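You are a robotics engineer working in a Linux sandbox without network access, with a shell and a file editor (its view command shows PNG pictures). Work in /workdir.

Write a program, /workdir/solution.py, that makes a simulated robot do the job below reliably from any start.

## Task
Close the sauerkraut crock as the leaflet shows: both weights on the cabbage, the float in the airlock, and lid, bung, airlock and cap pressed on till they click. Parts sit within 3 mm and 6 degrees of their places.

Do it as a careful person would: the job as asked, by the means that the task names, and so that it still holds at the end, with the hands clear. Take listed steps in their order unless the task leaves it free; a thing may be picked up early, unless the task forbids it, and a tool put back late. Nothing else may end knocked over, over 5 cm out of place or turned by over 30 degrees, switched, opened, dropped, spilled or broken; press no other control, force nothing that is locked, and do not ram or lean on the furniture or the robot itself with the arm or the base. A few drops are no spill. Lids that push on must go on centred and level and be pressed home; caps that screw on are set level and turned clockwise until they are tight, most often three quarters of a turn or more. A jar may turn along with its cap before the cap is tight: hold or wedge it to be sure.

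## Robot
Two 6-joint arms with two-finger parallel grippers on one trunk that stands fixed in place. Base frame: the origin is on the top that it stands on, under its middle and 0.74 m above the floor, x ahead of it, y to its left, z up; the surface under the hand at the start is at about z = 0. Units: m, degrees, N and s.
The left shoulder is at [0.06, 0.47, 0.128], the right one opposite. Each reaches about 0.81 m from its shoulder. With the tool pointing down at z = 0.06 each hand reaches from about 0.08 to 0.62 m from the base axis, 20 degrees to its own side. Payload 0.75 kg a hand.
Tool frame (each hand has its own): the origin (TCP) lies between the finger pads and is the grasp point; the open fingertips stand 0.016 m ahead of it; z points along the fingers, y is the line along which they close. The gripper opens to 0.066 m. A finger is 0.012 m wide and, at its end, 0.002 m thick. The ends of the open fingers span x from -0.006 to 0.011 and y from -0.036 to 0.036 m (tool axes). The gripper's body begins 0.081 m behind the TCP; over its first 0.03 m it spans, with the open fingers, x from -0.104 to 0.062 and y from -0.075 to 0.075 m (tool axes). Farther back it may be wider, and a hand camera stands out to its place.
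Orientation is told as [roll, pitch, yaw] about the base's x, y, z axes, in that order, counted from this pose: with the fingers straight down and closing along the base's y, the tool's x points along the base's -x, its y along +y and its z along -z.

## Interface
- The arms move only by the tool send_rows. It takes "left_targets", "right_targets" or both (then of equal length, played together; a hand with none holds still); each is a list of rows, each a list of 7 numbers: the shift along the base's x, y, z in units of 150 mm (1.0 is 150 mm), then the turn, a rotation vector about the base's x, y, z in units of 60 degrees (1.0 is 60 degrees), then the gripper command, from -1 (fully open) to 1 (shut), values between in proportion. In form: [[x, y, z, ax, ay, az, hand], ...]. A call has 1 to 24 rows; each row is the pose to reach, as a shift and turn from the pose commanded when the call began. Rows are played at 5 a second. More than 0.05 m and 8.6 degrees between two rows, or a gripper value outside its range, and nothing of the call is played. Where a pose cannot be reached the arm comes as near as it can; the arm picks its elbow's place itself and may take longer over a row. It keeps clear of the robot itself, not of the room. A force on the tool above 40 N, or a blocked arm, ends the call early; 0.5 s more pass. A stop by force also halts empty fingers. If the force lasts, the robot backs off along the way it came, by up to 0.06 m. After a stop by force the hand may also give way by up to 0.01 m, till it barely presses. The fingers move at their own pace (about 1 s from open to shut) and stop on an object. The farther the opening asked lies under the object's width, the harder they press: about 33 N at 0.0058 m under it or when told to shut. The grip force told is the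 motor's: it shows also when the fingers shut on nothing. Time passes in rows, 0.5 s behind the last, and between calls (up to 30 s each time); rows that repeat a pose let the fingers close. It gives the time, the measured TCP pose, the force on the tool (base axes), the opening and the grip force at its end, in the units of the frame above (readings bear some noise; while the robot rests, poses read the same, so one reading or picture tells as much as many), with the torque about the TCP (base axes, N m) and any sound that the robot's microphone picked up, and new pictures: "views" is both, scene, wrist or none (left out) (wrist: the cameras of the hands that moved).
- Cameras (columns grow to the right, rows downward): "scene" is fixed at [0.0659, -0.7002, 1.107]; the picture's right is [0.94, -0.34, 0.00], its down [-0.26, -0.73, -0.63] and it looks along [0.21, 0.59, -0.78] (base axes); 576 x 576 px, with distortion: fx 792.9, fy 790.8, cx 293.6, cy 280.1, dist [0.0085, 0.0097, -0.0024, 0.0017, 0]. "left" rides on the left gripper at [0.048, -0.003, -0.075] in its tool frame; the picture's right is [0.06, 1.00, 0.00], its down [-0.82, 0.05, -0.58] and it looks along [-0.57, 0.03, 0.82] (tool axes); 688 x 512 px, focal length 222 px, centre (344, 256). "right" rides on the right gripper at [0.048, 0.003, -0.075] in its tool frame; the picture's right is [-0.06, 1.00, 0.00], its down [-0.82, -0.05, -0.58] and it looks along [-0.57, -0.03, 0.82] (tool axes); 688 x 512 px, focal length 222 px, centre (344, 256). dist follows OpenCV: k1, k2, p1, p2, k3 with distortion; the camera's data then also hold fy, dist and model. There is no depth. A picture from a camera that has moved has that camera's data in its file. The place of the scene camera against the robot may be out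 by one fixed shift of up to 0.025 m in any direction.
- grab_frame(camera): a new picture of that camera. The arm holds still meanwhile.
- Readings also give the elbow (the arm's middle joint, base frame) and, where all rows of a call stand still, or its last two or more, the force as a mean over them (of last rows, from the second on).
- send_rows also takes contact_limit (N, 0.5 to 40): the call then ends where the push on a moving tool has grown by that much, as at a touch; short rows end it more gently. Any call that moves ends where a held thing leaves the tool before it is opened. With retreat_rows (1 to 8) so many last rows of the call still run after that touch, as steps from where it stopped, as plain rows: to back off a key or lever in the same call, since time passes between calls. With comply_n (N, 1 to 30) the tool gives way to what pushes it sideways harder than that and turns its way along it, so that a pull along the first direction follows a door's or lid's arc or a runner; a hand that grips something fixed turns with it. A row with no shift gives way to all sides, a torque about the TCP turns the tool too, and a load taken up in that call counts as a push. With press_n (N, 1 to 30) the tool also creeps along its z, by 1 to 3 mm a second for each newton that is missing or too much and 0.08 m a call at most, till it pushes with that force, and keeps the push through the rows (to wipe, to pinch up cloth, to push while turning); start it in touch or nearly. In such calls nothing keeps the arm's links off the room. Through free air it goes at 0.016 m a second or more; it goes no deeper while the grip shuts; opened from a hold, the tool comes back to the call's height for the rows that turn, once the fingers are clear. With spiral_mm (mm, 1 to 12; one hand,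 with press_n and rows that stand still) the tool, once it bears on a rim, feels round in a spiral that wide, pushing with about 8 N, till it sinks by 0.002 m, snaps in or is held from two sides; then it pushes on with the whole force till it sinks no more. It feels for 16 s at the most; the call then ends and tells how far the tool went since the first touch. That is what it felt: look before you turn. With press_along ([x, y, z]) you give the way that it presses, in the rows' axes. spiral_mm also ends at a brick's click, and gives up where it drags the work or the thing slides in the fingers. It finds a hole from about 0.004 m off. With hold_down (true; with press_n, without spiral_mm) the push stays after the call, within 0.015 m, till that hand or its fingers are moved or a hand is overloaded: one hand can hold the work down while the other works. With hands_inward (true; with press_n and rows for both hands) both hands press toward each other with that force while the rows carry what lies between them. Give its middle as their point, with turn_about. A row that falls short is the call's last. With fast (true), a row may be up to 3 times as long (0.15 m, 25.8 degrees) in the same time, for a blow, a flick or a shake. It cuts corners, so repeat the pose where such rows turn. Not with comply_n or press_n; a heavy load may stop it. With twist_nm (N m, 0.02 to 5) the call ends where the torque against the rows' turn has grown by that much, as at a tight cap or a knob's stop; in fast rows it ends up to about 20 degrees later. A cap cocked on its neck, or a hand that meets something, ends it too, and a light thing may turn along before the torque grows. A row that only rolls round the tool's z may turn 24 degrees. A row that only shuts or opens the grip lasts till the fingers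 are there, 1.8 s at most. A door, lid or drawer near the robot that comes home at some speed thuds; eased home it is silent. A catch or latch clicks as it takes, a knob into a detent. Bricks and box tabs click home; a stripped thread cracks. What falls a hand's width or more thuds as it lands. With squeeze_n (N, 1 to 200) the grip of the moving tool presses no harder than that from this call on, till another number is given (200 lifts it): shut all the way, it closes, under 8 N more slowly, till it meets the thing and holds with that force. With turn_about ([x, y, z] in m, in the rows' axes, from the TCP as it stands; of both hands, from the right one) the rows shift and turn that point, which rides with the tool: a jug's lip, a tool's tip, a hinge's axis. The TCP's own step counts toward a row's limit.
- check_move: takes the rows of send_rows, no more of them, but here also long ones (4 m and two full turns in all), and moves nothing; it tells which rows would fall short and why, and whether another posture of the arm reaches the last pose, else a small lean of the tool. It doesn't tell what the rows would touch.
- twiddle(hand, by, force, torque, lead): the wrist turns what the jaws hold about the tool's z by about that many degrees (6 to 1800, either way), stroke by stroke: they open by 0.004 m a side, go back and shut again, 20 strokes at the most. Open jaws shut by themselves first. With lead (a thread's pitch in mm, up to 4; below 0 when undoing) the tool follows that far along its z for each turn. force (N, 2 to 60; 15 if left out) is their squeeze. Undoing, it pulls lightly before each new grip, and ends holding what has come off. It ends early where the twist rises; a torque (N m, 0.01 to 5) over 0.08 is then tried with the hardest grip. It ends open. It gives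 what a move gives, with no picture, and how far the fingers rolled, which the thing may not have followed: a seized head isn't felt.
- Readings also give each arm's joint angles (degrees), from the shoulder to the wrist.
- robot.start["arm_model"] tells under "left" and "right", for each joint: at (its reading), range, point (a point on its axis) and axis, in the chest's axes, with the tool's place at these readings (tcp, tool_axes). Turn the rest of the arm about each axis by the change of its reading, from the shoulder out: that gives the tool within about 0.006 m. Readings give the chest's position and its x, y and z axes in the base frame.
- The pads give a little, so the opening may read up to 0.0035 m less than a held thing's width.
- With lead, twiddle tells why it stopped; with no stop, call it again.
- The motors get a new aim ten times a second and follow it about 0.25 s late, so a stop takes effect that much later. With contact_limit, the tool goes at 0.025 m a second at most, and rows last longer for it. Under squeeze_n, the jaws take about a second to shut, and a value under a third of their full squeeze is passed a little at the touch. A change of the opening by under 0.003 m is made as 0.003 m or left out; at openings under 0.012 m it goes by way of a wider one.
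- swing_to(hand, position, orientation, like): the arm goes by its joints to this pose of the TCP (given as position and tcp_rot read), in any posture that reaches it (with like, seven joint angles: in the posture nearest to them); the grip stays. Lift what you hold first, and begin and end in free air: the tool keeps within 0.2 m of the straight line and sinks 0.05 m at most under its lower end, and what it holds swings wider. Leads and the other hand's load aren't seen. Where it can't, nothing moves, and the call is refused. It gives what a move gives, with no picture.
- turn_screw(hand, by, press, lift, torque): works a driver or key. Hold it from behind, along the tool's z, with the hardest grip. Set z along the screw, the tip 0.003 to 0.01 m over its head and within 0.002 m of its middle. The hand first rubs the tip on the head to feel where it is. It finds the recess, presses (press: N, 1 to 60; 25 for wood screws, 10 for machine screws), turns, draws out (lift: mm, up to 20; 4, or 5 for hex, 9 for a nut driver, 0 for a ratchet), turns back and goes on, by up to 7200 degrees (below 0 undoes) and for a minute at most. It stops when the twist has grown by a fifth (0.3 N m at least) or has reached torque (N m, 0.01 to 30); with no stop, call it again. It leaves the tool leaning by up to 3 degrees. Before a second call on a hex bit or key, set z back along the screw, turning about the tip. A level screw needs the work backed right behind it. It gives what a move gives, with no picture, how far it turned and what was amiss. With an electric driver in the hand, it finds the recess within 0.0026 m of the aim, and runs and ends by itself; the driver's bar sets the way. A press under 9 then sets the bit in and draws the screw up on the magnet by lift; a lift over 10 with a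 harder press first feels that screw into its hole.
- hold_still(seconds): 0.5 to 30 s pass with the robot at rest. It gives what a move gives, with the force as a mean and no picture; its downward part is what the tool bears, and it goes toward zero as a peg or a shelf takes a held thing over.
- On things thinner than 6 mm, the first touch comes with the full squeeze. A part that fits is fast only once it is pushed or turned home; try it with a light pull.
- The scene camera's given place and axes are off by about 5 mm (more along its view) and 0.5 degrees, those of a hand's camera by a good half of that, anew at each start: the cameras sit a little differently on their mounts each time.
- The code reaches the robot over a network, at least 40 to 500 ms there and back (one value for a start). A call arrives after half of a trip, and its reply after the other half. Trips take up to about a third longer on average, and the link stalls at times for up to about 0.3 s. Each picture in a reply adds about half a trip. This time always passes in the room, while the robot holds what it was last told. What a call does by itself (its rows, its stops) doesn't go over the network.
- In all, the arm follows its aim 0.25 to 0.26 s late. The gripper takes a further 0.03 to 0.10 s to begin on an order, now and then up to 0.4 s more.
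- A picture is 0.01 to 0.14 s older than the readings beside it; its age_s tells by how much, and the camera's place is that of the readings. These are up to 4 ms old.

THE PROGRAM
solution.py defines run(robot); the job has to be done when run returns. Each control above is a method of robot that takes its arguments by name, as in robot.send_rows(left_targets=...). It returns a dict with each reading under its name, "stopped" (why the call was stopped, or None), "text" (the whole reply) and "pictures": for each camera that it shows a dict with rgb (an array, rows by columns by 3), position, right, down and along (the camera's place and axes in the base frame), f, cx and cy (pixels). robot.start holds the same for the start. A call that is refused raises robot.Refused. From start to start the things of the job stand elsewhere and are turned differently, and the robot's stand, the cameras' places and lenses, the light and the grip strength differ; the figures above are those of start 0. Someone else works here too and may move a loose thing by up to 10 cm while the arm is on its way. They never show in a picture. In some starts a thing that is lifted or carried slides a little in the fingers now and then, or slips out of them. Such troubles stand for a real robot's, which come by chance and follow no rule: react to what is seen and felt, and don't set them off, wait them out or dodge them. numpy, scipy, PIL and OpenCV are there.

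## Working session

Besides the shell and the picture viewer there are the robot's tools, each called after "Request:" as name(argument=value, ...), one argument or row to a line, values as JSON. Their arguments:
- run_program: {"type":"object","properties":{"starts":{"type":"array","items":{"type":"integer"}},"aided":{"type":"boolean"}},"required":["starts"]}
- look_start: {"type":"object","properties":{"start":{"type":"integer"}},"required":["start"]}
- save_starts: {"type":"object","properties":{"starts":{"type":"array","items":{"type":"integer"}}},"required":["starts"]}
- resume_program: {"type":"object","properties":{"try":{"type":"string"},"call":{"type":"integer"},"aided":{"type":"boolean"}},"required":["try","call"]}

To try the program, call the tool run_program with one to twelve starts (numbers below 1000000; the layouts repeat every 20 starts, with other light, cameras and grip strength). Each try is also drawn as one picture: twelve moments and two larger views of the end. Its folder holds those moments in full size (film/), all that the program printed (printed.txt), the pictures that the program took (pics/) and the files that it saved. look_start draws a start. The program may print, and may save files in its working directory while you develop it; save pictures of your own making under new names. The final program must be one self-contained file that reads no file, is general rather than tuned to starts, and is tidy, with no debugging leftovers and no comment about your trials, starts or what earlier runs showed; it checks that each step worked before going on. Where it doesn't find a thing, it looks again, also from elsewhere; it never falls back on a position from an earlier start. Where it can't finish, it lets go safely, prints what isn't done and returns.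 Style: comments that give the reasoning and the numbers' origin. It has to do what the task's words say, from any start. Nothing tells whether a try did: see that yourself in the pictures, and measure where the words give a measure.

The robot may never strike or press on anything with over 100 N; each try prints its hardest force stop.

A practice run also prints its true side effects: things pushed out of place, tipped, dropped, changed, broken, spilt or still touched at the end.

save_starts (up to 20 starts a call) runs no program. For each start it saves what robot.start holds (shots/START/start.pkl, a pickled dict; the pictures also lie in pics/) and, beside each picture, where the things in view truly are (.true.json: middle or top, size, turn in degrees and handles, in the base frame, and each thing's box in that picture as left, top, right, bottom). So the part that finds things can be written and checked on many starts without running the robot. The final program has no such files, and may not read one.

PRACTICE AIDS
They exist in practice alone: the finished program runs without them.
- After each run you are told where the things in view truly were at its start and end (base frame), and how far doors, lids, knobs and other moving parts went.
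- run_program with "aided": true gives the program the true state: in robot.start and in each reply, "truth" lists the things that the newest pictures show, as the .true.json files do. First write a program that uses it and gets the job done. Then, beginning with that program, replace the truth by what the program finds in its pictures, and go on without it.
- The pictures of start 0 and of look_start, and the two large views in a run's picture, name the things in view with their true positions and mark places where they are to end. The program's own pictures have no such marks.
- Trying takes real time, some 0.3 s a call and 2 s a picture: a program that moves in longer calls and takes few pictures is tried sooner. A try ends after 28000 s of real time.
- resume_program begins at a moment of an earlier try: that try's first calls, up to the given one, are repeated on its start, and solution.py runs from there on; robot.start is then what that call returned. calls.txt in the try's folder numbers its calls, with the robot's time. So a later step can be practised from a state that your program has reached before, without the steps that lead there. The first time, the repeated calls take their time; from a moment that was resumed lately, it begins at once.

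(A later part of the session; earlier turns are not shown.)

```bash
cd /workdir/dev && cut -c1-230 ../runs/036_start474/detail.txt | sed -n 1,140p
```

```text
survey cpu 20 88.3
   crock [169. -95.  67.] 7 err[-13.    2.4  -0.5] tilt 0.2/0
   lid [ 287. -332.   18.] 7 err[-5.8  5.1  0.3] tilt 0.2/0
   weight [355. -50.   8.] 7 err[-13.3   7.7  -0.5] tilt 0.2/0
   weight [371.  67.   7.] 6 err[-19.4 -14.2  -0.7] tilt 0.1/0
   cap [ 501. -113.    8.] 5 err[-11.5  12.5   0. ] tilt 0.1/0
   bung [224. 131.  13.] 6 err[-19.    5.   -0.2] tilt 0.1/0
   float [ 70. 228.  18.] 4 err[-21.7  -1.   -0.2] tilt 0.2/0
   airlock [ 509. -244.   18.] 8 err[-8.1 11.7 -0.7] tilt 90.0/90
   left dq [-1.83, -0.98, 0.92, 0.71, 2.31, -2.37] sd [0.28, 0.35, 0.48, 0.32, 0.46, 0.45] mount [-3.9 -0.9 -2.4]mm [ 2.  -1.2 -0. ]deg base [ 0.   1.4 -2.8] 1.0
   right dq [1.35, 0.03, -0.34, 0.87, 1.28, -2.88] sd [0.2, 0.1, 0.13, 0.03, 0.09, 0.4] mount [-0.   0.7  0.2]mm [-0.2 -0.  -0. ]deg base [ 0.5 -1.7  0.5] 1.0
== take weight right  0.7 lean 10 at [355. -50.   8.] to [169. -95.  98.]
[35] t116 look r gap 26.9 | weight err[-13.4   7.5  -0.5] tilt 0.1/0 sup 1.0
[37] t118 look r gap 26.9 | weight err[-13.2   7.4  -0.6] tilt 0.2/0 sup 0.98
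   lower -0.1 from [ 0.5 -0.6 29.8] via [ 0.6 -0.3 20.9] [ 0.2 -0.4 12.4] [-0.1 -0.2  2.9] [ 0.1  0.5 -0.1] ang [-0.   0.1 -0.1] F[0.9 0.8 3.4]
[45] t129 look r gap 13.6 | held weight err[-13.6   7.3  -0.6] tilt 0.8/0 sup 0.96 slid [-0.  -0.  -0.1]mm [-0.  -0.1  0. ]deg
== insert weight at 98.0 q [ 77.   4. 104.  -3.  62.  12.] lean 9
[47] t134 look r gap 13.6 | crock err[-12.8   2.4  -0.7] tilt 0.2/0 sup 0.93 | held weight err[-13.    2.3  -1.3] tilt 0.0/1 sup 0.90 slid [ 0.  0. -0.]mm [-0.  -0.1  0. ]deg
   lower 0.6 from [-1.2 -0.3 33.5] via [-1.5  0.4 27.4] [-0.5  0.4 18.9] [-0.9 -0.3  9.8] [-0.5  0.5  2.3] [ 1.5 -0.5  1. ] [-0.5  0.3  0.6] ang [-0.4 -0.3 -0.1] F[-0.2 -0.7  0.3]
[54] t143 look r gap 13.6 | crock err[-12.8   2.4  -0.6] tilt 0.2/0 sup 0.99 | held weight err[-13.1   1.8  -1.8] tilt 0.6/1 sup 0.92 slid [-0.  0.  0.]mm [-0.  -0.1  0. ]deg
   lower 1.0 from [-0.4  0.1 19.3] via [-0.5  0.7 15.5] [-0.2 -0.4  9.1] [-0.1 -0.1  3.1] [0.2 0.2 1. ] ang [-0.3  0.1  0. ] F[-0.9  0.7  1.6]
   lower -0.2 from [ 1.9 -0.5 25.9] via [ 1.3 -1.  20.1] [ 0.1 -0.6 12.9] [0.3 0.6 5.9] [ 0.4 -0.3  1.7] [-0.2 -0.8 -0.2] ang [-0.1  0.2 -0. ] F[ 0.5 -0.3  0.5]
[67] t163 look r gap 65.8 | weight err[-13.3   1.6  -1.1] tilt 0.1/0 sup 0.93
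   sits weight True [ 0.1 -1.  -0.3]mm [-0.1  0.1 69.6]deg
== take weight right  1.3 lean 20 at [371.  66.   7.] to [169. -94.  98.]
[70] t170 look r gap 26.9 | weight err[-19.5 -15.6  -0.8] tilt 0.1/0 sup None
Setback: the weight isn't where it was
   found [74..100] weight level [370.  71.   8.] err[-20.6 -10.5  -0.6] tilt 0.0/0
== take weight left  2.2 lean 20 at [370.  71.   8.] to [169. -94.  98.]
   relocate weight [-7.   6.6  2.7]mm [-1.7  0.4 -0.8]deg
[103] t271 look l gap 26.9 | weight err[-26.6  -5.2  -0.5] tilt 0.2/0 sup 0.84
[105] t273 look l gap 26.9 | weight err[-26.2  -6.2  -0.5] tilt 0.4/0 sup 0.77
   lower 2.6 from [-0.4  1.  29.6] via [-0.9 -0.1 24.3] [-0.5  1.  13.5] [0.6 0.1 5.6] [0.3 0.1 2.7] [0.4 0.1 2.6] [0.5 0.1 2.6] ang [ 0.1 -0.2  0.1] F[-1.7  2.7 10. ]
[115] t287 look l gap 13.6 | held weight err[-24.3  -5.1   0.6] tilt 2.3/2 sup 0.97 slid [0.4 0.6 0.1]mm [0.  0.  0.2]deg
== insert weight at 97.9 q [-71.  39.  50. -11.  73.  41.] lean 19
[117] t292 look l gap 13.6 | crock err[-9.8  4.1 -0.6] tilt 0.2/0 sup None | held weight err[-25.9  -1.5  -0.4] tilt 0.3/3 sup 0.72 slid [-0.  -0.   0.3]mm [-0.  -0.1 -0. ]deg
Setback: the crock isn't where it was
   glide miss [ -5.6  16.7 -14.7]mm [ 0.8 -0.  -0.2]deg F[ 1.8 -3.9 -4.9]
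   found [120..125] crock level [172. -93.  68.] err[-9.7  4.1 -0.5] tilt 0.2/0
   relocate crock [ 0.  -0.1  0.1]mm [-0.1  0.   0. ]deg
   relocate weight [-0.2 -0.   0.1]mm [0. 0. 0.]deg
[126] t314 look l gap 13.6 | held weight err[-12.2 -12.6  -4.9] tilt 17.6/19 sup 0.93 slid [ 0.8  0.5 -2.4]mm [-0.  -0.1 -0.1]deg
== insert weight at 98.0 q [-71.  39.  50. -11.  73.  40.] lean 18
[130] t329 look l gap 13.6 | crock err[-9.7  4.1 -0.5] tilt 0.0/0 sup None | held weight err[-25.8  -1.3   0.2] tilt 0.0/4 sup 0.88 slid [-0.1 -0.2 -0.1]mm [-0.1 -0.2 -0.1]deg
Setback: the crock isn't where it was
   glide miss [ -5.5  14.3 -10.9]mm [-0.2  0.  -0.4]deg F[ 3.4 -9.1 -0.1]
   found [133..138] crock level [173. -93.  68.] err[-9.1  4.3 -0.5] tilt 0.2/0
   relocate crock [0.9 0.1 0. ]mm [-0.1 -0.2 -0. ]deg
   relocate weight [0.6 0.2 0. ]mm [0. 0. 0.]deg
[139] t352 look l gap 13.6 | held weight err[-12.5 -12.2  -6.4] tilt 13.4/16 sup 0.95 slid [ 2.9  0.3 -7.1]mm [ 0.1 -4.8  0.5]deg
== aside weight
[142] t364 look l gap 13.6 | held weight err[-13.9  -6.4  -3.9] tilt 0.3/4 sup 0.98 slid [-0.   0.1  0.1]mm [0.  0.1 0.1]deg
   lower 0.2 from [-0.7  0.7 30.8] via [ 0.4  1.2 21.2] [ 0.4  0.1 12.6] [-0.2 -0.2  4. ] [-0.5 -0.4  0.2] ang [-0.1  0.1  0.1] F[ 1.2 -0.5  0.7]
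[150] t376 look l gap 66.1 | weight err[-14.8  -8.7  -0.8] tilt 0.2/0 sup 0.8
== take weight left  6.2 lean 20 at [318. 367.   7.] to [173. -93.  98.]
[153] t381 look l gap 26.9 | weight err[-13.4  -8.8  -0.8] tilt 0.2/0 sup 0.98
[155] t383 look l gap 26.9 | weight err[-13.   -8.7  -0.8] tilt 0.3/0 sup 0.98
   lower 2.0 from [ 0.4 -0.9 30. ] via [-0.   0.8 21.4] [-0.6  0.5 11.5] [0.6 0.  3.9] [0.6 0.2 2.2] [ 1. -0.  2.] [ 1.4 -0.2  2. ] ang [-0.  -0.3  0.2] F[-5.7  2.2 19.5]
[165] t397 look l gap 13.6 | held weight err[-12.7  -6.8  -0.8] tilt 1.4/1 sup 0.97 slid [ 0.1 -0.1 -0.3]mm [-0.  -0.2  0. ]deg
== insert weight at 98.0 q [-70.  38.  53. -15.  70.  42.] lean 20
[168] t405 look l gap 13.6 | crock err[-9.1  4.3 -0.5] tilt 0.0/0 sup None | held weight err[-27.1  -2.8  -0.6] tilt 0.1/2 sup 0.85 slid [ 0.5 -0.   0.3]mm [-0.  -0.1  0. ]deg
Setback: the crock isn't where it was
   glide miss [ -6.1  15.5 -13.4]mm [ 0.   0.1 -0.4]deg F[  4.8 -13.    2. ]
   found [171..176] crock level [175. -92.  67.] err[-7.   4.6 -0.5] tilt 0.1/0
   relocate crock [ 2.1  0.3 -0. ]mm [ 0.  -0.1 -0. ]deg
   relocate weight [2.  0.2 0. ]mm [0. 0. 0.]deg
[177] t427 look l gap 13.6 | held weight err[-10.4 -12.5  -1.6] tilt 20.1/21 sup 0.85 slid [ 1.3  0.5 -1.6]mm [ 0.  -0.2 -0.1]deg
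== insert weight at 98.0 q [-70.  38.  53. -14.  71.  42.] lean 20
[181] t443 look l gap 13.6 | crock err[-7.   4.6 -0.5] tilt 0.0/0 sup None | held weight err[-27.8  -1.8   3. ] tilt 1.3/3 sup 0.98 slid [ 0.2 -1.4 -4.1]mm [-0.9 -1.3  0.2]deg
Setback: the crock isn't where it was
   glide miss [ -6.1  15.1 -11.3]mm [-0.1  0.1 -0.3]deg F[  6.2 -15.7   2.3]
   found [184..189] crock level [175. -93.  67.] err[-7.1  4.4 -0.5] tilt 0.2/0
   relocate crock [ 0.2 -0.2 -0. ]mm [-0.  -0.2  0. ]deg
   relocate weight [-0.  -0.2  0. ]mm [0. 0. 0.]deg
[190] t465 look l gap 13.6 | held weight err[-11.5 -12.   -3.2] tilt 16.6/18 sup 1.00 slid [ 1.3  1.4 -3.6]mm [ 0.8 -2.   0.3]deg
== aside weight
[193] t478 look l gap 13.6 | held weight err[-12.4  -7.8  -1.2] tilt 0.2/2 sup 0.98 slid [-0.   0.1  0.1]mm [0.  0.1 0. ]deg
   lower 0.7 from [-0.2  1.3 29.5] via [-1.7  0.2 20.5] [ 0.9  0.3 11. ] [ 0.5 -0.4  3.9] [-0.  -0.3  1.7] [ 0.5 -0.5  1.3] [ 0.4 -0.7  0.7] ang [-0.2 -0.2 -0.2] F[-1.7  2.   6.6]
[203] t493 look l gap 65.8 | weight err[-12.2  -9.1  -0.9] tilt 0.1/0 sup 0.97
== take weight left  1.5 lean 0 at [321. 367.   7.] to [294.  25.   0.]
[206] t499 look l gap 26.9 | weight err[-11.4  -8.6  -0.9] tilt 0.2/0 sup 0.91
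[208] t501 look l gap 26.9 | weight err[-11.1  -8.1  -0.9] tilt 0.2/0 sup 0.93
   lower 1.3 from [-0.3 -0.8 30.6] via [-0.3  0.4 20.6] [ 0.2  0.1 13.1] [-0.2  0.3  4. ] [ 0.1 -0.2  1.6] [ 0.1 -0.2  1.3] [ 0.1 -0.2  1.3] ang [-0.   0.1  0.1] F[-4.   0.7 14.1]
[218] t515 look l gap 13.6 | held weight err[-9.9 -7.6 -0.7] tilt 0.1/0 sup 0.95 slid [ 0.1 -0.  -0.2]mm [-0. -0. -0.]deg
== aside weight
[221] t523 look l gap 13.6 | held weight err[-17.4  -2.5  -1.5] tilt 0.3/1 sup 0.95 slid [ 0.  -0.1  0. ]mm [-0.1 -0.1 -0. ]deg
   lower 0.9 from [ 4.4  1.4 30.2] via [ 2.3  1.2 21.4] [ 0.8  0.9 12.5] [ 0.4 -0.2  3.7] [ 0.3 -0.1  0.9] ang [ 0.2  0.3 -0. ] F[ 0.4 -0.2  0.5]
[229] t536 look l gap 65.8 | weight err[-13.7  -1.3  -0.6] tilt 0.1/0 sup 0.99
== take weight right  0.8 lean 10 at [324.  22.   8.] to [173. -94.  98.]
   relocate weight [4.9 1.  1.3]mm [ 0.5  0.2 -0.2]deg
[234] t551 look r gap 26.9 | weight err[-8.4  0.3 -0.6] tilt 0.2/0 sup 0.77
[236] t553 look r gap 26.9 | weight err[-8.2  0.9 -0.8] tilt 0.3/0 sup 0.93
   lower 0.3 from [-0.5 -1.1 29.3] via [-0.4 -0.3 20.7] [ 1.   0.4 12.5] [ 0.1 -0.4  3.9] [ 0.2 -0.5  0.3] ang [-0.3  0.1 -0. ] F[0.9 2.4 2.5]
  [243] send_rows: stopped in row 9 (right hand): the held thing left the tool; the commanded pose is now the measured one []
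Setback: the right arm was stopped: stopped in row 9 (right hand): the held thing left the tool; the commanded pose is now the measured one
   glide miss [ 1.6  4.1 14.9]mm [ 1.5 -0.7  0.4]deg F[-0.3  0.  -4.6]
   found [248..252] weight level [329.  23.   7.] err[-8.8 -0.2 -0.8] tilt 0.1/0
== take weight left  4.2 lean 20 at [329.  23.   7.] to [176. -92.  98.]
[256] t605 look l gap 26.9 | weight err[-8.5  1.4 -0.7] tilt 0.1/0 sup 0.98
[258] t607 look l gap 26.9 | weight err[-8.6  1.5 -0.7] tilt 0.2/0 sup 1.0
   lower 1.6 from [-1.7 -0.1 30.1] via [-0.1 -0.2 21.2] [-0.1 -0.1 12.2] [0.5 0.3 2.2] [ 0.6 -0.   1.6] [ 0.7 -0.3  1.7] [ 1.  -0.4  1.6] ang [-0.3  0.3  0.4] F[ 1.2 -0.7 10.3]
[268] t621 look l gap 13.6 | held weight err[-8.9  1.1  0. ] tilt 0.4/0 sup 0.93 slid [ 0.1 -0.  -0.2]mm [ 0. -0.  0.]deg
== insert weight at 97.7 q [ -70.   37.   57.  -18.   70. -137.] lean 21
   relocate crock [-3.  -5.5  0.9]mm [-0.1  0.6  0.3]deg
   relocate weight [-2.  -5.6  0.3]mm [0. 0. 0.]deg
[270] t626 look l gap 13.6 | crock err[-8.   0.2 -0.5] tilt 0.2/0 sup 0.97 | held weight err[-8.8  0.4 -1. ] tilt 0.2/1 sup 1.00 slid [-0.   0.  -0.2]mm [-0. -0. -0.]deg
   lower -0.5 from [ 3.4  7.7 31.8] via [-0.3  2.7 21.2] [ 1.7 -0.8 20.3] [0.5 0.2 9.8] [-0.5 -0.1  8. ] [-0.5  0.1 -0.5] ang [0.4 0.1 0.2] F[  4.8 -15.1   0.6]
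[276] t633 look l gap 13.6 | crock err[-8.   0.1 -0.5] tilt 0.4/0 sup 0.96 | held weight err[-8.4 -0.  -1.1] tilt 0.4/0 sup 1.00 slid [-0.1  0.   0.1]mm [-0.  0. -0.]deg
   lower 0.7 from [-0.4  0.3 18.7] via [-0.3  0.1 10.2] [-0.3 -0.3  4.5] [ 0.7 -0.   0.7] ang [ 0.6 -0.3  0.1] F[  6.4 -16.    1.3]
   lower -0.3 from [-0.9  0.7 25.7] via [-0.7  0.5 21.1] [-0.6  0.5 14.7] [-0.4 -0.4 12.5] [-0.  -0.3  4.8] [ 0.1  0.4 -0.3] ang [ 0.4 -0.2  0.1] F[  5.4 -13.7   0.4]
[288] t652 look l gap 66.1 | weight err[-8.1  0.3 -1. ] tilt 0.0/0 sup 0.98
   sits weight True [-0.8  0.3 -0.4]mm [  -0.    -0.  -110.8]deg
== take lid right  0.3 lean 0 at [ 287. -336.   18.] to [174. -97. 127.]
[293] t666 look r gap 65.8 | lid err[-6.2  1.3  0.3] tilt 0.2/0 sup 0.98
[295] t668 look r gap 65.8 | lid err[-6.2  1.4  0.3] tilt 0.2/0 sup 0.98
   lower 0.4 from [ 0.5  0.2 30. ] via [-0.4 -0.4 20.8] [-0.4 -0.2 12.5] [-0.1 -0.2  3. ] [0.3 0.5 0.4] ang [-0.2 -0.  -0.1] F[ 0.8 -0.2  3.4]
[303] t679 look r gap 45.1 | held lid err[-6.   1.8  0.9] tilt 0.6/0 sup 0.94 slid [ 0.  0. -0.]mm [ 0. -0.  0.]deg
== insert lid at 127.1 q [73.  8. 92. -1. 79. -4.] lean 0
[305] t685 look r gap 45.1 | crock err[-7.9  0.4 -0.4] tilt 0.2/0 sup 0.9 | held lid err[-7.8  2.4  0.3] tilt 0.4/0 sup 0.96 slid [ 0. -0.  0.]mm [0. 0. 0.]deg
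[307] t688 look r gap 45.1 | held lid err[-8.2  0.7 -0.6] tilt 0.4/0 sup 0.98 slid [-0. -0.  0.]mm [-0. -0. -0.]deg
   lower -0.8 from [ 0.4  0.  32.4] via [ 0.3  0.4 24.3] [-0.5  0.2 15.5] [-0.1 -0.4  6.9] [-0.   0.4  2.2] [-0.7 -0.5 -0.8] ang [-0.4  0.  -0.1] F[1.7 1.3 1.3]
[313] t696 look r gap 45.1 | held lid err[-8.1  1.3  0.1] tilt 0.4/0 sup 0.97 slid [ 0. -0. -0.]mm [ 0. -0.  0.]deg
   lower -1.2 from [-0.4 -0.4 11.5] via [-0.4 -0.4  5.4] [-0.3  0.2  2.7] [-0.2  0.5 -1.2] ang [-0.3 -0.1 -0.1] F[0.4 0.2 1.5]
   lower 1.0 from [-0.2  0.5  1.3] via [-0.1  0.6  1. ] ang [-0.2 -0.1 -0.1] F[1.5 2.7 7.4]
     press [ 0.  0. -0.]mm [ 0.1 -0.   0.1]deg F[ 1.7  3.4 12.7] gap 45.1
     press [ 0.1  0.  -0.1]mm [ 0.1 -0.   0.2]deg F[ 1.4  1.1 15.9] gap 45.1
     press [ 0.1 -0.1 -0.2]mm [ 0.3 -0.2  0.3]deg F[-0.5 -3.4 15.2] gap 45.1
  [322] send_rows: None ['heard: snap']
     press [-0.1 -0.3 -1.3]mm [-0.  -0.1  0.3]deg F[ 0.8 -0.4 19. ] gap 45.1
     press [-0.1 -0.2 -1.3]mm [-0.  -0.1  0.3]deg F[ 0.7 -3.5  2.5] gap 45.1
[327] t717 look r gap 66.1 | crock err[-7.4  0.7 -0.5] tilt 0.1/0 sup 0.99
== take bung right  1.8 lean 23 at [235. 128.  13.] to [174. -96. 149.]
[330] t724 look r gap 59.8 | bung err[-8.3  1.7 -0.1] tilt 0.1/0 sup 0.91
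[332] t727 look r gap 59.8 | bung err[-8.3  1.6 -0. ] tilt 0.2/0 sup 0.8
   lower 0.1 from [ 0.1 -0.4 29.1] via [ 0.4 -0.1 20.9] [ 0.6  0.1 12.3] [0.8 0.  4.3] [-0.5 -0.7  0.1] ang [-0.5  0.4  0.3] F[-0.8 -0.5  2.2]
[340] t739 look r gap 33.9 | held bung err[-8.5  2.6 -0.3] tilt 0.4/0 sup 0.73 slid [-0.   0.2 -0.1]mm [-0.  -0.1  0. ]deg
== insert bung at 149.0 q [ 73.  -7. 110.  -2.  55.   6.] lean 22
[342] t744 look r gap 33.9 | crock err[-7.5  0.7 -0.5] tilt 0.2/0 sup 0.93 | held bung err[-7.1  2.7 -1.4] tilt 0.2/0 sup 0.75 slid [ 0.1 -0.1  0.1]mm [ 0. -0. -0.]deg
   lower 0.6 from [-0.3 -0.  34.6] via [ 1.  -1.3 28.5] [ 0.4 -0.4 18.4] [-1.  -0.1  9.7] [ 0.1 -0.8  2.1] [-0.4  0.6  0.6] ang [-0.3  0.1 -0.1] F[ 0.1 -0.2  2.6]
[348] t752 look r gap 35.3 | crock err[-7.4  0.7 -0.5] tilt 0.2/0 sup 0.93 | held bung err[-7.4  1.1 -0.3] tilt 0.5/0 sup 0.85 slid [-0.2 -1.3  1. ]mm [-0.1  0.1 -0. ]deg
```

View /workdir/runs/036_start474/film.png

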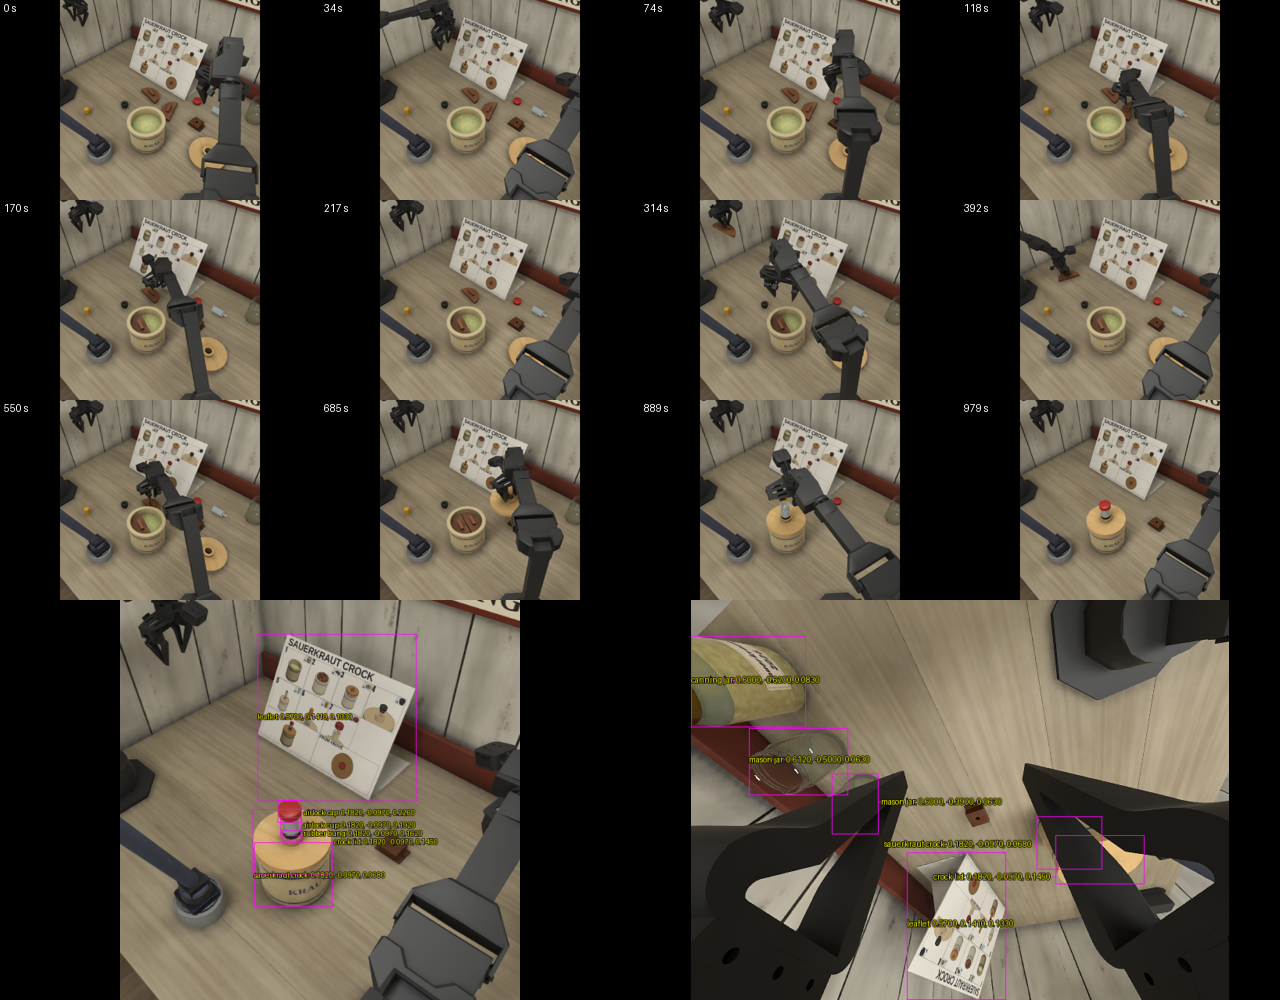

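```bash
cd /workdir/dev && cat src/40_world.py
```

```text
# ---------------------------------------------------------------------------
# What is known of the room.  The readings are off by degrees, mostly through
# fixed zero errors of the joints, so these errors and the parts' places are
# solved for together, from all sightings at once.
# ---------------------------------------------------------------------------
# Spreads of an arm's unknowns: six joint zeros, the camera's seat, the shoulder's place.
ARM_SPREAD = np.r_[np.array([0.6, 0.6, 0.6, 3, 3, 3]) * DEG, [1.5 * MM] * 3, [0.4 * DEG] * 3, [2 * MM] * 3]
UNKNOWNS = {"left": np.arange(15), "right": np.arange(15, 30)}
# What that model leaves unexplained in a sighting.
SIGHTING_FLOOR = np.diag(np.repeat([0.3 * MM, 0.1 * DEG], 3) ** 2)
# Pixels by which blur moves a whole outline in or out, so that the part seems nearer or farther.
BLUR = 0.3
# How far a part may be from where it was found or put: (shifts, turns) along the base's axes.
FOUND = ((0.03, 0.03, 0.3 * MM), (0.2 * DEG, 0.2 * DEG, 20 * DEG))
NUDGED = ((4 * MM, 4 * MM, 0.3 * MM), (0.2 * DEG, 0.2 * DEG, 5 * DEG))
ASKEW = ((4 * MM, 4 * MM, 6 * MM), (6 * DEG, 6 * DEG, 6 * DEG))
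# Share of a model's edge points that have to lie on edges of the picture.
GOOD_SUPPORT = 0.6
CELL = 0.01
TABLE = np.moveaxis(np.mgrid[-0.1:0.9:CELL, -0.75:0.75:CELL, 0:1], 0, -1)[:, :, 0]
# The arms' stands reach this far to the sides; beyond them there may be a wall.
SIDE_ROOM = 0.585
LEVELS = np.arange(CELL / 2, 0.4, CELL)
JAR_HEIGHT = 0.17  # of the tallest glass on the table
# How much the table's shades vary with its grain and the light.
SHADE_SPREAD = np.array([0.03, 0.05, 0.4])


def convincing(result):
    return result is not None and result.seen > 12 and result.support > GOOD_SUPPORT


class Part:
    """A thing of the job, with the sightings of it since it last moved."""

    def __init__(self, shape, pose, spread):
        self.shape = shape
        self.restart(pose, spread)

    def restart(self, pose, spread):
        self.pose = self.anchor = pose
        self.level = spread is not ASKEW  # whether it is known to lie flat
        self.prior = belief(pose, shift(self.middle), *spread)
        self.sightings = []

    @property
    def middle(self):
        return carry(self.pose, self.shape.middle)


class World:
    def __init__(self):
        self.parts = []
        self.past = []  # earlier places of parts, whose sightings still calibrate the arms
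        self.errors = np.zeros(30)
        self.covariance = np.diag(np.tile(ARM_SPREAD, 2) ** 2)
        self.seat = dict(CAMERA_MOUNT)  # each camera against its own fingers
        self.seat_support = dict.fromkeys(SIDES, 0.0)
        self.tints = {side: [] for side in SIDES}
        self.cell_shades = {}  # for each view that went into the map
        self.bare = np.zeros(TABLE.shape[:2], bool)
        self.room = np.ones(self.bare.shape + LEVELS.shape)
        self.walls = -SIDE_ROOM, SIDE_ROOM

    def flange(self, side, q):
        errors = self.errors[UNKNOWNS[side]]
        return shift(errors[12:]) @ forward(side, q + errors[:6])

    def camera(self, side, q):
        return self.flange(side, q) @ from_twist(self.errors[UNKNOWNS[side]][6:12]) @ self.seat[side]

    def tool(self, side, q):
        """Where the fingers' frame truly is at these readings."""
        return self.camera(side, q) @ inv(self.seat[side])

    def joints(self, side, tool):
        """The readings at which the fingers' frame is at these poses, and the arm's span there."""
        errors = self.errors[UNKNOWNS[side]]
        q, span = inverse(side, shift(-errors[12:]) @ tool @ inv(from_twist(errors[6:12])), FULL_REACH - 0.02)
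        return q - errors[:6], span

    def balls(self, side, q, gap):
        return arm_balls(side, q + self.errors[UNKNOWNS[side]][:6], gap)

    def levers(self, side, q, pose):
        """How each of the arm's unknowns moves what it sees at this pose, in that pose's axes."""
        point, flange = pose[..., :3, 3], self.flange(side, q)
        axes = flange[..., :3, :3]
        swung = np.cross(axes, (point - flange[..., :3, 3])[..., None], axis=-2)
        joints = jacobian(side, q + self.errors[UNKNOWNS[side]][:6], point)
        shifts = np.concatenate([joints[..., :3, :], axes, swung, np.eye(3) + 0 * axes], -1)
        turns = np.concatenate([joints[..., 3:, :], 0 * axes, axes, 0 * axes], -1)
        back = np.swapaxes(pose[..., :3, :3], -1, -2)
        return np.concatenate([back @ shifts, back @ turns], -2)

    def solve(self):
        """Least squares over all sightings, with less and less weight on those that disagree."""
        parts = self.parts + self.past
        own = 30 + np.arange(6 * len(parts)).reshape(-1, 6)
        for tolerance in (1e5, 1e3, 100, 25, 25):
            normal = np.zeros((30 + own.size,) * 2)
            gradient = np.r_[self.errors / np.tile(ARM_SPREAD, 2) ** 2, np.zeros(own.size)]
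            normal[:30, :30] = np.diag(np.tile(ARM_SPREAD, 2) ** -2)
            for part, index in zip(parts, own):
                normal[np.ix_(index, index)] = part.prior
                gradient[index] = part.prior @ to_twist(inv(part.anchor) @ part.pose)
            for side in SIDES:
                records = [(index, part.pose, *sighting[1:]) for part, index in zip(parts, own)
                           for sighting in part.sightings if sighting[0] == side]
                if not records:
                    continue
                index, pose, q, seen, weight = map(np.array, zip(*records))
                miss = to_twist(inv(pose) @ self.camera(side, q) @ seen)
                weight = weight / (1 + np.einsum("ni,nij,nj->n", miss, weight, miss) / tolerance)[:, None, None]
                rows = np.zeros((len(miss), 6, len(gradient)))
                rows[:, :, UNKNOWNS[side]] = self.levers(side, q, pose)
                rows[np.arange(len(miss))[:, None], np.arange(6), index] = -1
                weighted = (weight @ rows).reshape(-1, len(gradient))
                normal += rows.reshape(weighted.shape).T @ weighted
                gradient += weighted.T @ miss.ravel()
            self.covariance = inv(normal)
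            step = -self.covariance @ gradient
            self.errors += step[:30]
            for part, index in zip(parts, own):
                part.pose = part.pose @ from_twist(step[index])

    def doubt(self, side, q, part):
        """Covariance of where the part should appear to this camera, in the part's axes."""
        index = np.r_[UNKNOWNS[side], 30 + 6 * self.parts.index(part) + np.arange(6)]
        rows = np.c_[self.levers(side, q, part.pose), -np.eye(6)]
        return rows @ self.covariance[np.ix_(index, index)] @ rows.T

    def add(self, part):
        self.parts.append(part)
        self.solve()
        return part

    def remove(self, part):
        """The part is in a hand now, or gone."""
        if len(part.sightings) > 1:
            self.past.append(copy.copy(part))
        self.parts.remove(part)
        self.solve()

    def move(self, part, pose, spread):
        self.remove(part)
        part.restart(pose, spread)
        self.add(part)

    def record(self, view, part, result):
        seen = inv(view.pose) @ result.unbiased
        ray = part.shape.middle - inv(seen)[:3, 3]
        farther = np.r_[ray * BLUR * norm(ray) / (view.focal * part.shape.radius), 0, 0, 0]
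        floor = SIGHTING_FLOOR + np.outer(farther, farther)
        weight = np.linalg.solve(np.eye(6) + result.information @ floor, result.information)
        part.sightings.append((view.side, view.q, seen, weight))

    def aim(self, view):
        view.pose, view.tool = self.camera(view.side, view.q), self.tool(view.side, view.q)
        if self.tints[view.side]:
            view.tint = np.median(self.tints[view.side], axis=0)

    def find_fingers(self, view):
        """Seat the camera against the open fingers; it may be off by up to 9 mm, most along its view."""
        self.aim(view)
        guesses = view.pose @ inv(CAMERA_MOUNT[view.side]) @ shift(
            np.array(list(itertools.product((-4, 0, 4), (-4, 0, 4), (-7, -2, 2, 7)))) * MM)
        results = [fit(view, Fingers(view.gap), guess, belief(guess, guess, 4 * MM, 0.3 * DEG), None, slide=8)
                   for guess in guesses]
        best = max(filter(None, results), key=lambda result: result.support, default=None)
        if best and best.support > max(0.8, self.seat_support[view.side]):
            self.seat[view.side], self.seat_support[view.side] = inv(best.pose) @ view.pose, best.support
        self.aim(view)

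    def learn_tint(self, view):
        """The table's colour: the commonest one in the space that the arms work in."""
        pixels, depth = view.project(TABLE[20:65, 25:125].reshape(-1, 3))
        pixels = pixels[(depth > 0) & ~view.sample(view.masked, pixels, True)]
        shades = view.shades()[0][tuple(np.rint(pixels).astype(int).T[::-1])]
        if len(shades) > 300:
            tint = np.median(shades, axis=0)
            for _ in range(4):
                tint = np.average(shades, 0, np.exp(-norm((shades - tint) / SHADE_SPREAD, axis=1) ** 2) + 1e-9)
            self.tints[view.side].append(tint)

    def things(self, view, but=None):
        """All that may hide a part in this view, as (shape, pose)."""
        return [(part.shape, part.pose) for part in self.parts if part is not but] + view.carried

    def track(self, view, part, spread=None):
        """Fit a part where it is believed to be, or within a further spread of that; None if it isn't there."""
        doubt = self.doubt(view.side, view.q, part) + 6 * SIGHTING_FLOOR
        if spread:
            doubt += inv(belief(part.pose, shift(part.middle), *spread))
        slide = 2.5 * np.sqrt(np.linalg.eigvalsh(doubt[:3, :3])[-1]) * view.focal / norm(part.middle - view.pose[:3, 3])
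        others = self.things(view, but=part)
        near = fit(view, part.shape, part.pose, inv(doubt), others, 3)
        far = fit(view, part.shape, part.pose, inv(doubt), others, min(slide, 25)) if slide > 5 else None
        # A shadow's border can pass for an edge, so a fit farther off has to be clearly better.
        if convincing(far) and not (convincing(near) and near.support > far.support - 0.05):
            return far
        return near if convincing(near) else None

    def update(self, view, parts):
        """Record those of the parts that show where they are believed to be, and return their fits."""
        results = {part: self.track(view, part) for part in parts}
        for part, result in results.items():
            if result:
                self.record(view, part, result)
        self.solve()
        self.aim(view)
        return results

    def check_stem(self, views, part):
        """But for its stem a lying airlock looks the same either way round.  Returns whether it had to be turned."""
        turned = end_for_end(part.pose, BARREL)
        wrong = sum(stem_evidence(view, turned) - stem_evidence(view, part.pose) for view in views) > 3
        if wrong:
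            part.restart(turned, NUDGED)
            self.solve()
        return wrong

    def discover(self, views, shape, rests, askew=False):
        """Places where these views show such a part, other than the known ones; the best attested first.

        Each is a list of (merit, view, Fit), again the best first."""
        finds = []
        for view in views:
            self.aim(view)
            tilt = np.sqrt(np.trace(self.covariance[np.ix_(*[UNKNOWNS[view.side][3:5]] * 2)]))
            slack = (0.012, 12 * DEG) if askew else (2 * MM + 0.2 * tilt, 0.5 * DEG + tilt)
            results = detect(view, shape, rests, self.things(view), slack)
            finds += [(merit, view, result) for merit, result in results]
        places = []
        for find in sorted(finds, key=lambda each: -each[0]):
            middle = carry(find[2].pose, shape.middle)
            if self.room_at(middle * [1, 1, 0]) < -shape.radius - CELL:
                continue  # a picture on the leaflet, say
            if middle[2] > CABBAGE and any(norm((part.middle - middle)[:2]) > CROCK.radius
                                           for part in self.parts if part.shape.name == CROCK.name):
                continue  # only the crock could hold it up so high
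            if any(part.shape.distance(carry(inv(part.pose), middle)) < -3 * MM
                   or (part.shape is shape and norm(part.middle - middle) < 0.025) for part in self.parts):
                continue
            for place in places:
                if norm(carry(place[0][2].pose, shape.middle) - middle) < 0.02 + 0.4 * shape.radius:
                    place.append(find)
                    break
            else:
                places.append([find])
        # A merit of 2 is a perfect match; look-alikes get about 1.3.
        return sorted(places, key=lambda place: -sum(max(merit - 1.3, 0.01) ** 2 for merit, _, _ in place))

    def map_table(self, views):
        """Work out the room over the table, from how often each of its cells shows the table's colour."""
        for view in views:
            self.aim(view)
            pixels = view.project(TABLE)[0]
            self.cell_shades[view] = view.sample(cv2.blur(view.shades()[0], (3, 3)), pixels, 0) - view.tint
        # The parts are left out of the earlier pictures too: one that is found late mustn't stay an obstacle.
        for view, shades in self.cell_shades.items():
            pixels, depth = view.project(TABLE)
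            covered = view.masked.copy()
            for shape, pose in self.things(view):
                covered |= view.silhouette(shape.pieces, pose)
            covered = cv2.dilate(covered.astype(np.uint8), np.ones((9, 9))) > 0
            shades[(depth < 0.05) | view.sample(covered, pixels, True)] = np.nan
        shades = np.ma.masked_invalid(list(self.cell_shades.values()))
        low, high = np.array(COLOURS["table"]).T
        share = ((shades > low) & (shades < high)).all(-1).mean(0).filled(np.nan)
        # Clear glass makes the table behind it a little greener and darker.
        red, green, light = np.moveaxis(np.ma.median(shades, axis=0).filled(0), -1, 0)
        glass = ndimage.binary_opening((green - red > 0.045) & (light < -0.2), np.ones((3, 3)))
        self.bare = (share > 0.3) & ~glass
        self.find_walls(shades)
        taken = ndimage.binary_opening((share <= 0.3) | glass, np.ones((2, 2)))
        patches = ndimage.label(taken)[0]
        # A tall thing hides much table behind it, so a small patch is a low thing (3 cm).
        # A large one is shaped like the leaflet: it rises 2 in 1 from the front, and its sides are nearly upright.
        large = taken & (np.bincount(patches.ravel())[patches] > 100)
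        large = ndimage.minimum_filter(ndimage.maximum_filter(large, 5), 5)
        heights = 0.03 * (taken | large) + ndimage.distance_transform_edt(large, sampling=(2 * CELL, 14 * CELL))
        heights = np.maximum(heights, JAR_HEIGHT * glass)
        solid = LEVELS < heights[..., None]
        if solid.any():
            outside, inside = (ndimage.distance_transform_edt(each) - 0.5 for each in (~solid, solid))
            self.room = np.where(solid, -inside, outside) * CELL

    def find_walls(self, shades):
        """A wall may have the table's colour, so one is assumed at each of the table's side edges.

        Such an edge shows as a step in the shades that all views agree on, all along the table."""
        steps = np.ma.median((shades[:, 30:65, 2:] - shades[:, 30:65, :-2]) / SHADE_SPREAD, axis=(0, 1))
        steps, places = norm(steps.filled(0), axis=1), TABLE[0, 1:-1, 1]
        edges = [out * places[np.argmax(steps * (out * places > SIDE_ROOM - 0.03))] for out in (-1, 1)]
        self.walls = np.maximum(edges, SIDE_ROOM) * [-1, 1]

    def room_at(self, points):
        """How far points are from the things that are no parts of the job."""
        index = np.moveaxis((points - TABLE[0, 0] - Z * LEVELS[0]) / CELL, -1, 0)
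        room = ndimage.map_coordinates(self.room, index.reshape(3, -1), order=1, mode="nearest")
        return room.reshape(index.shape[1:])
```

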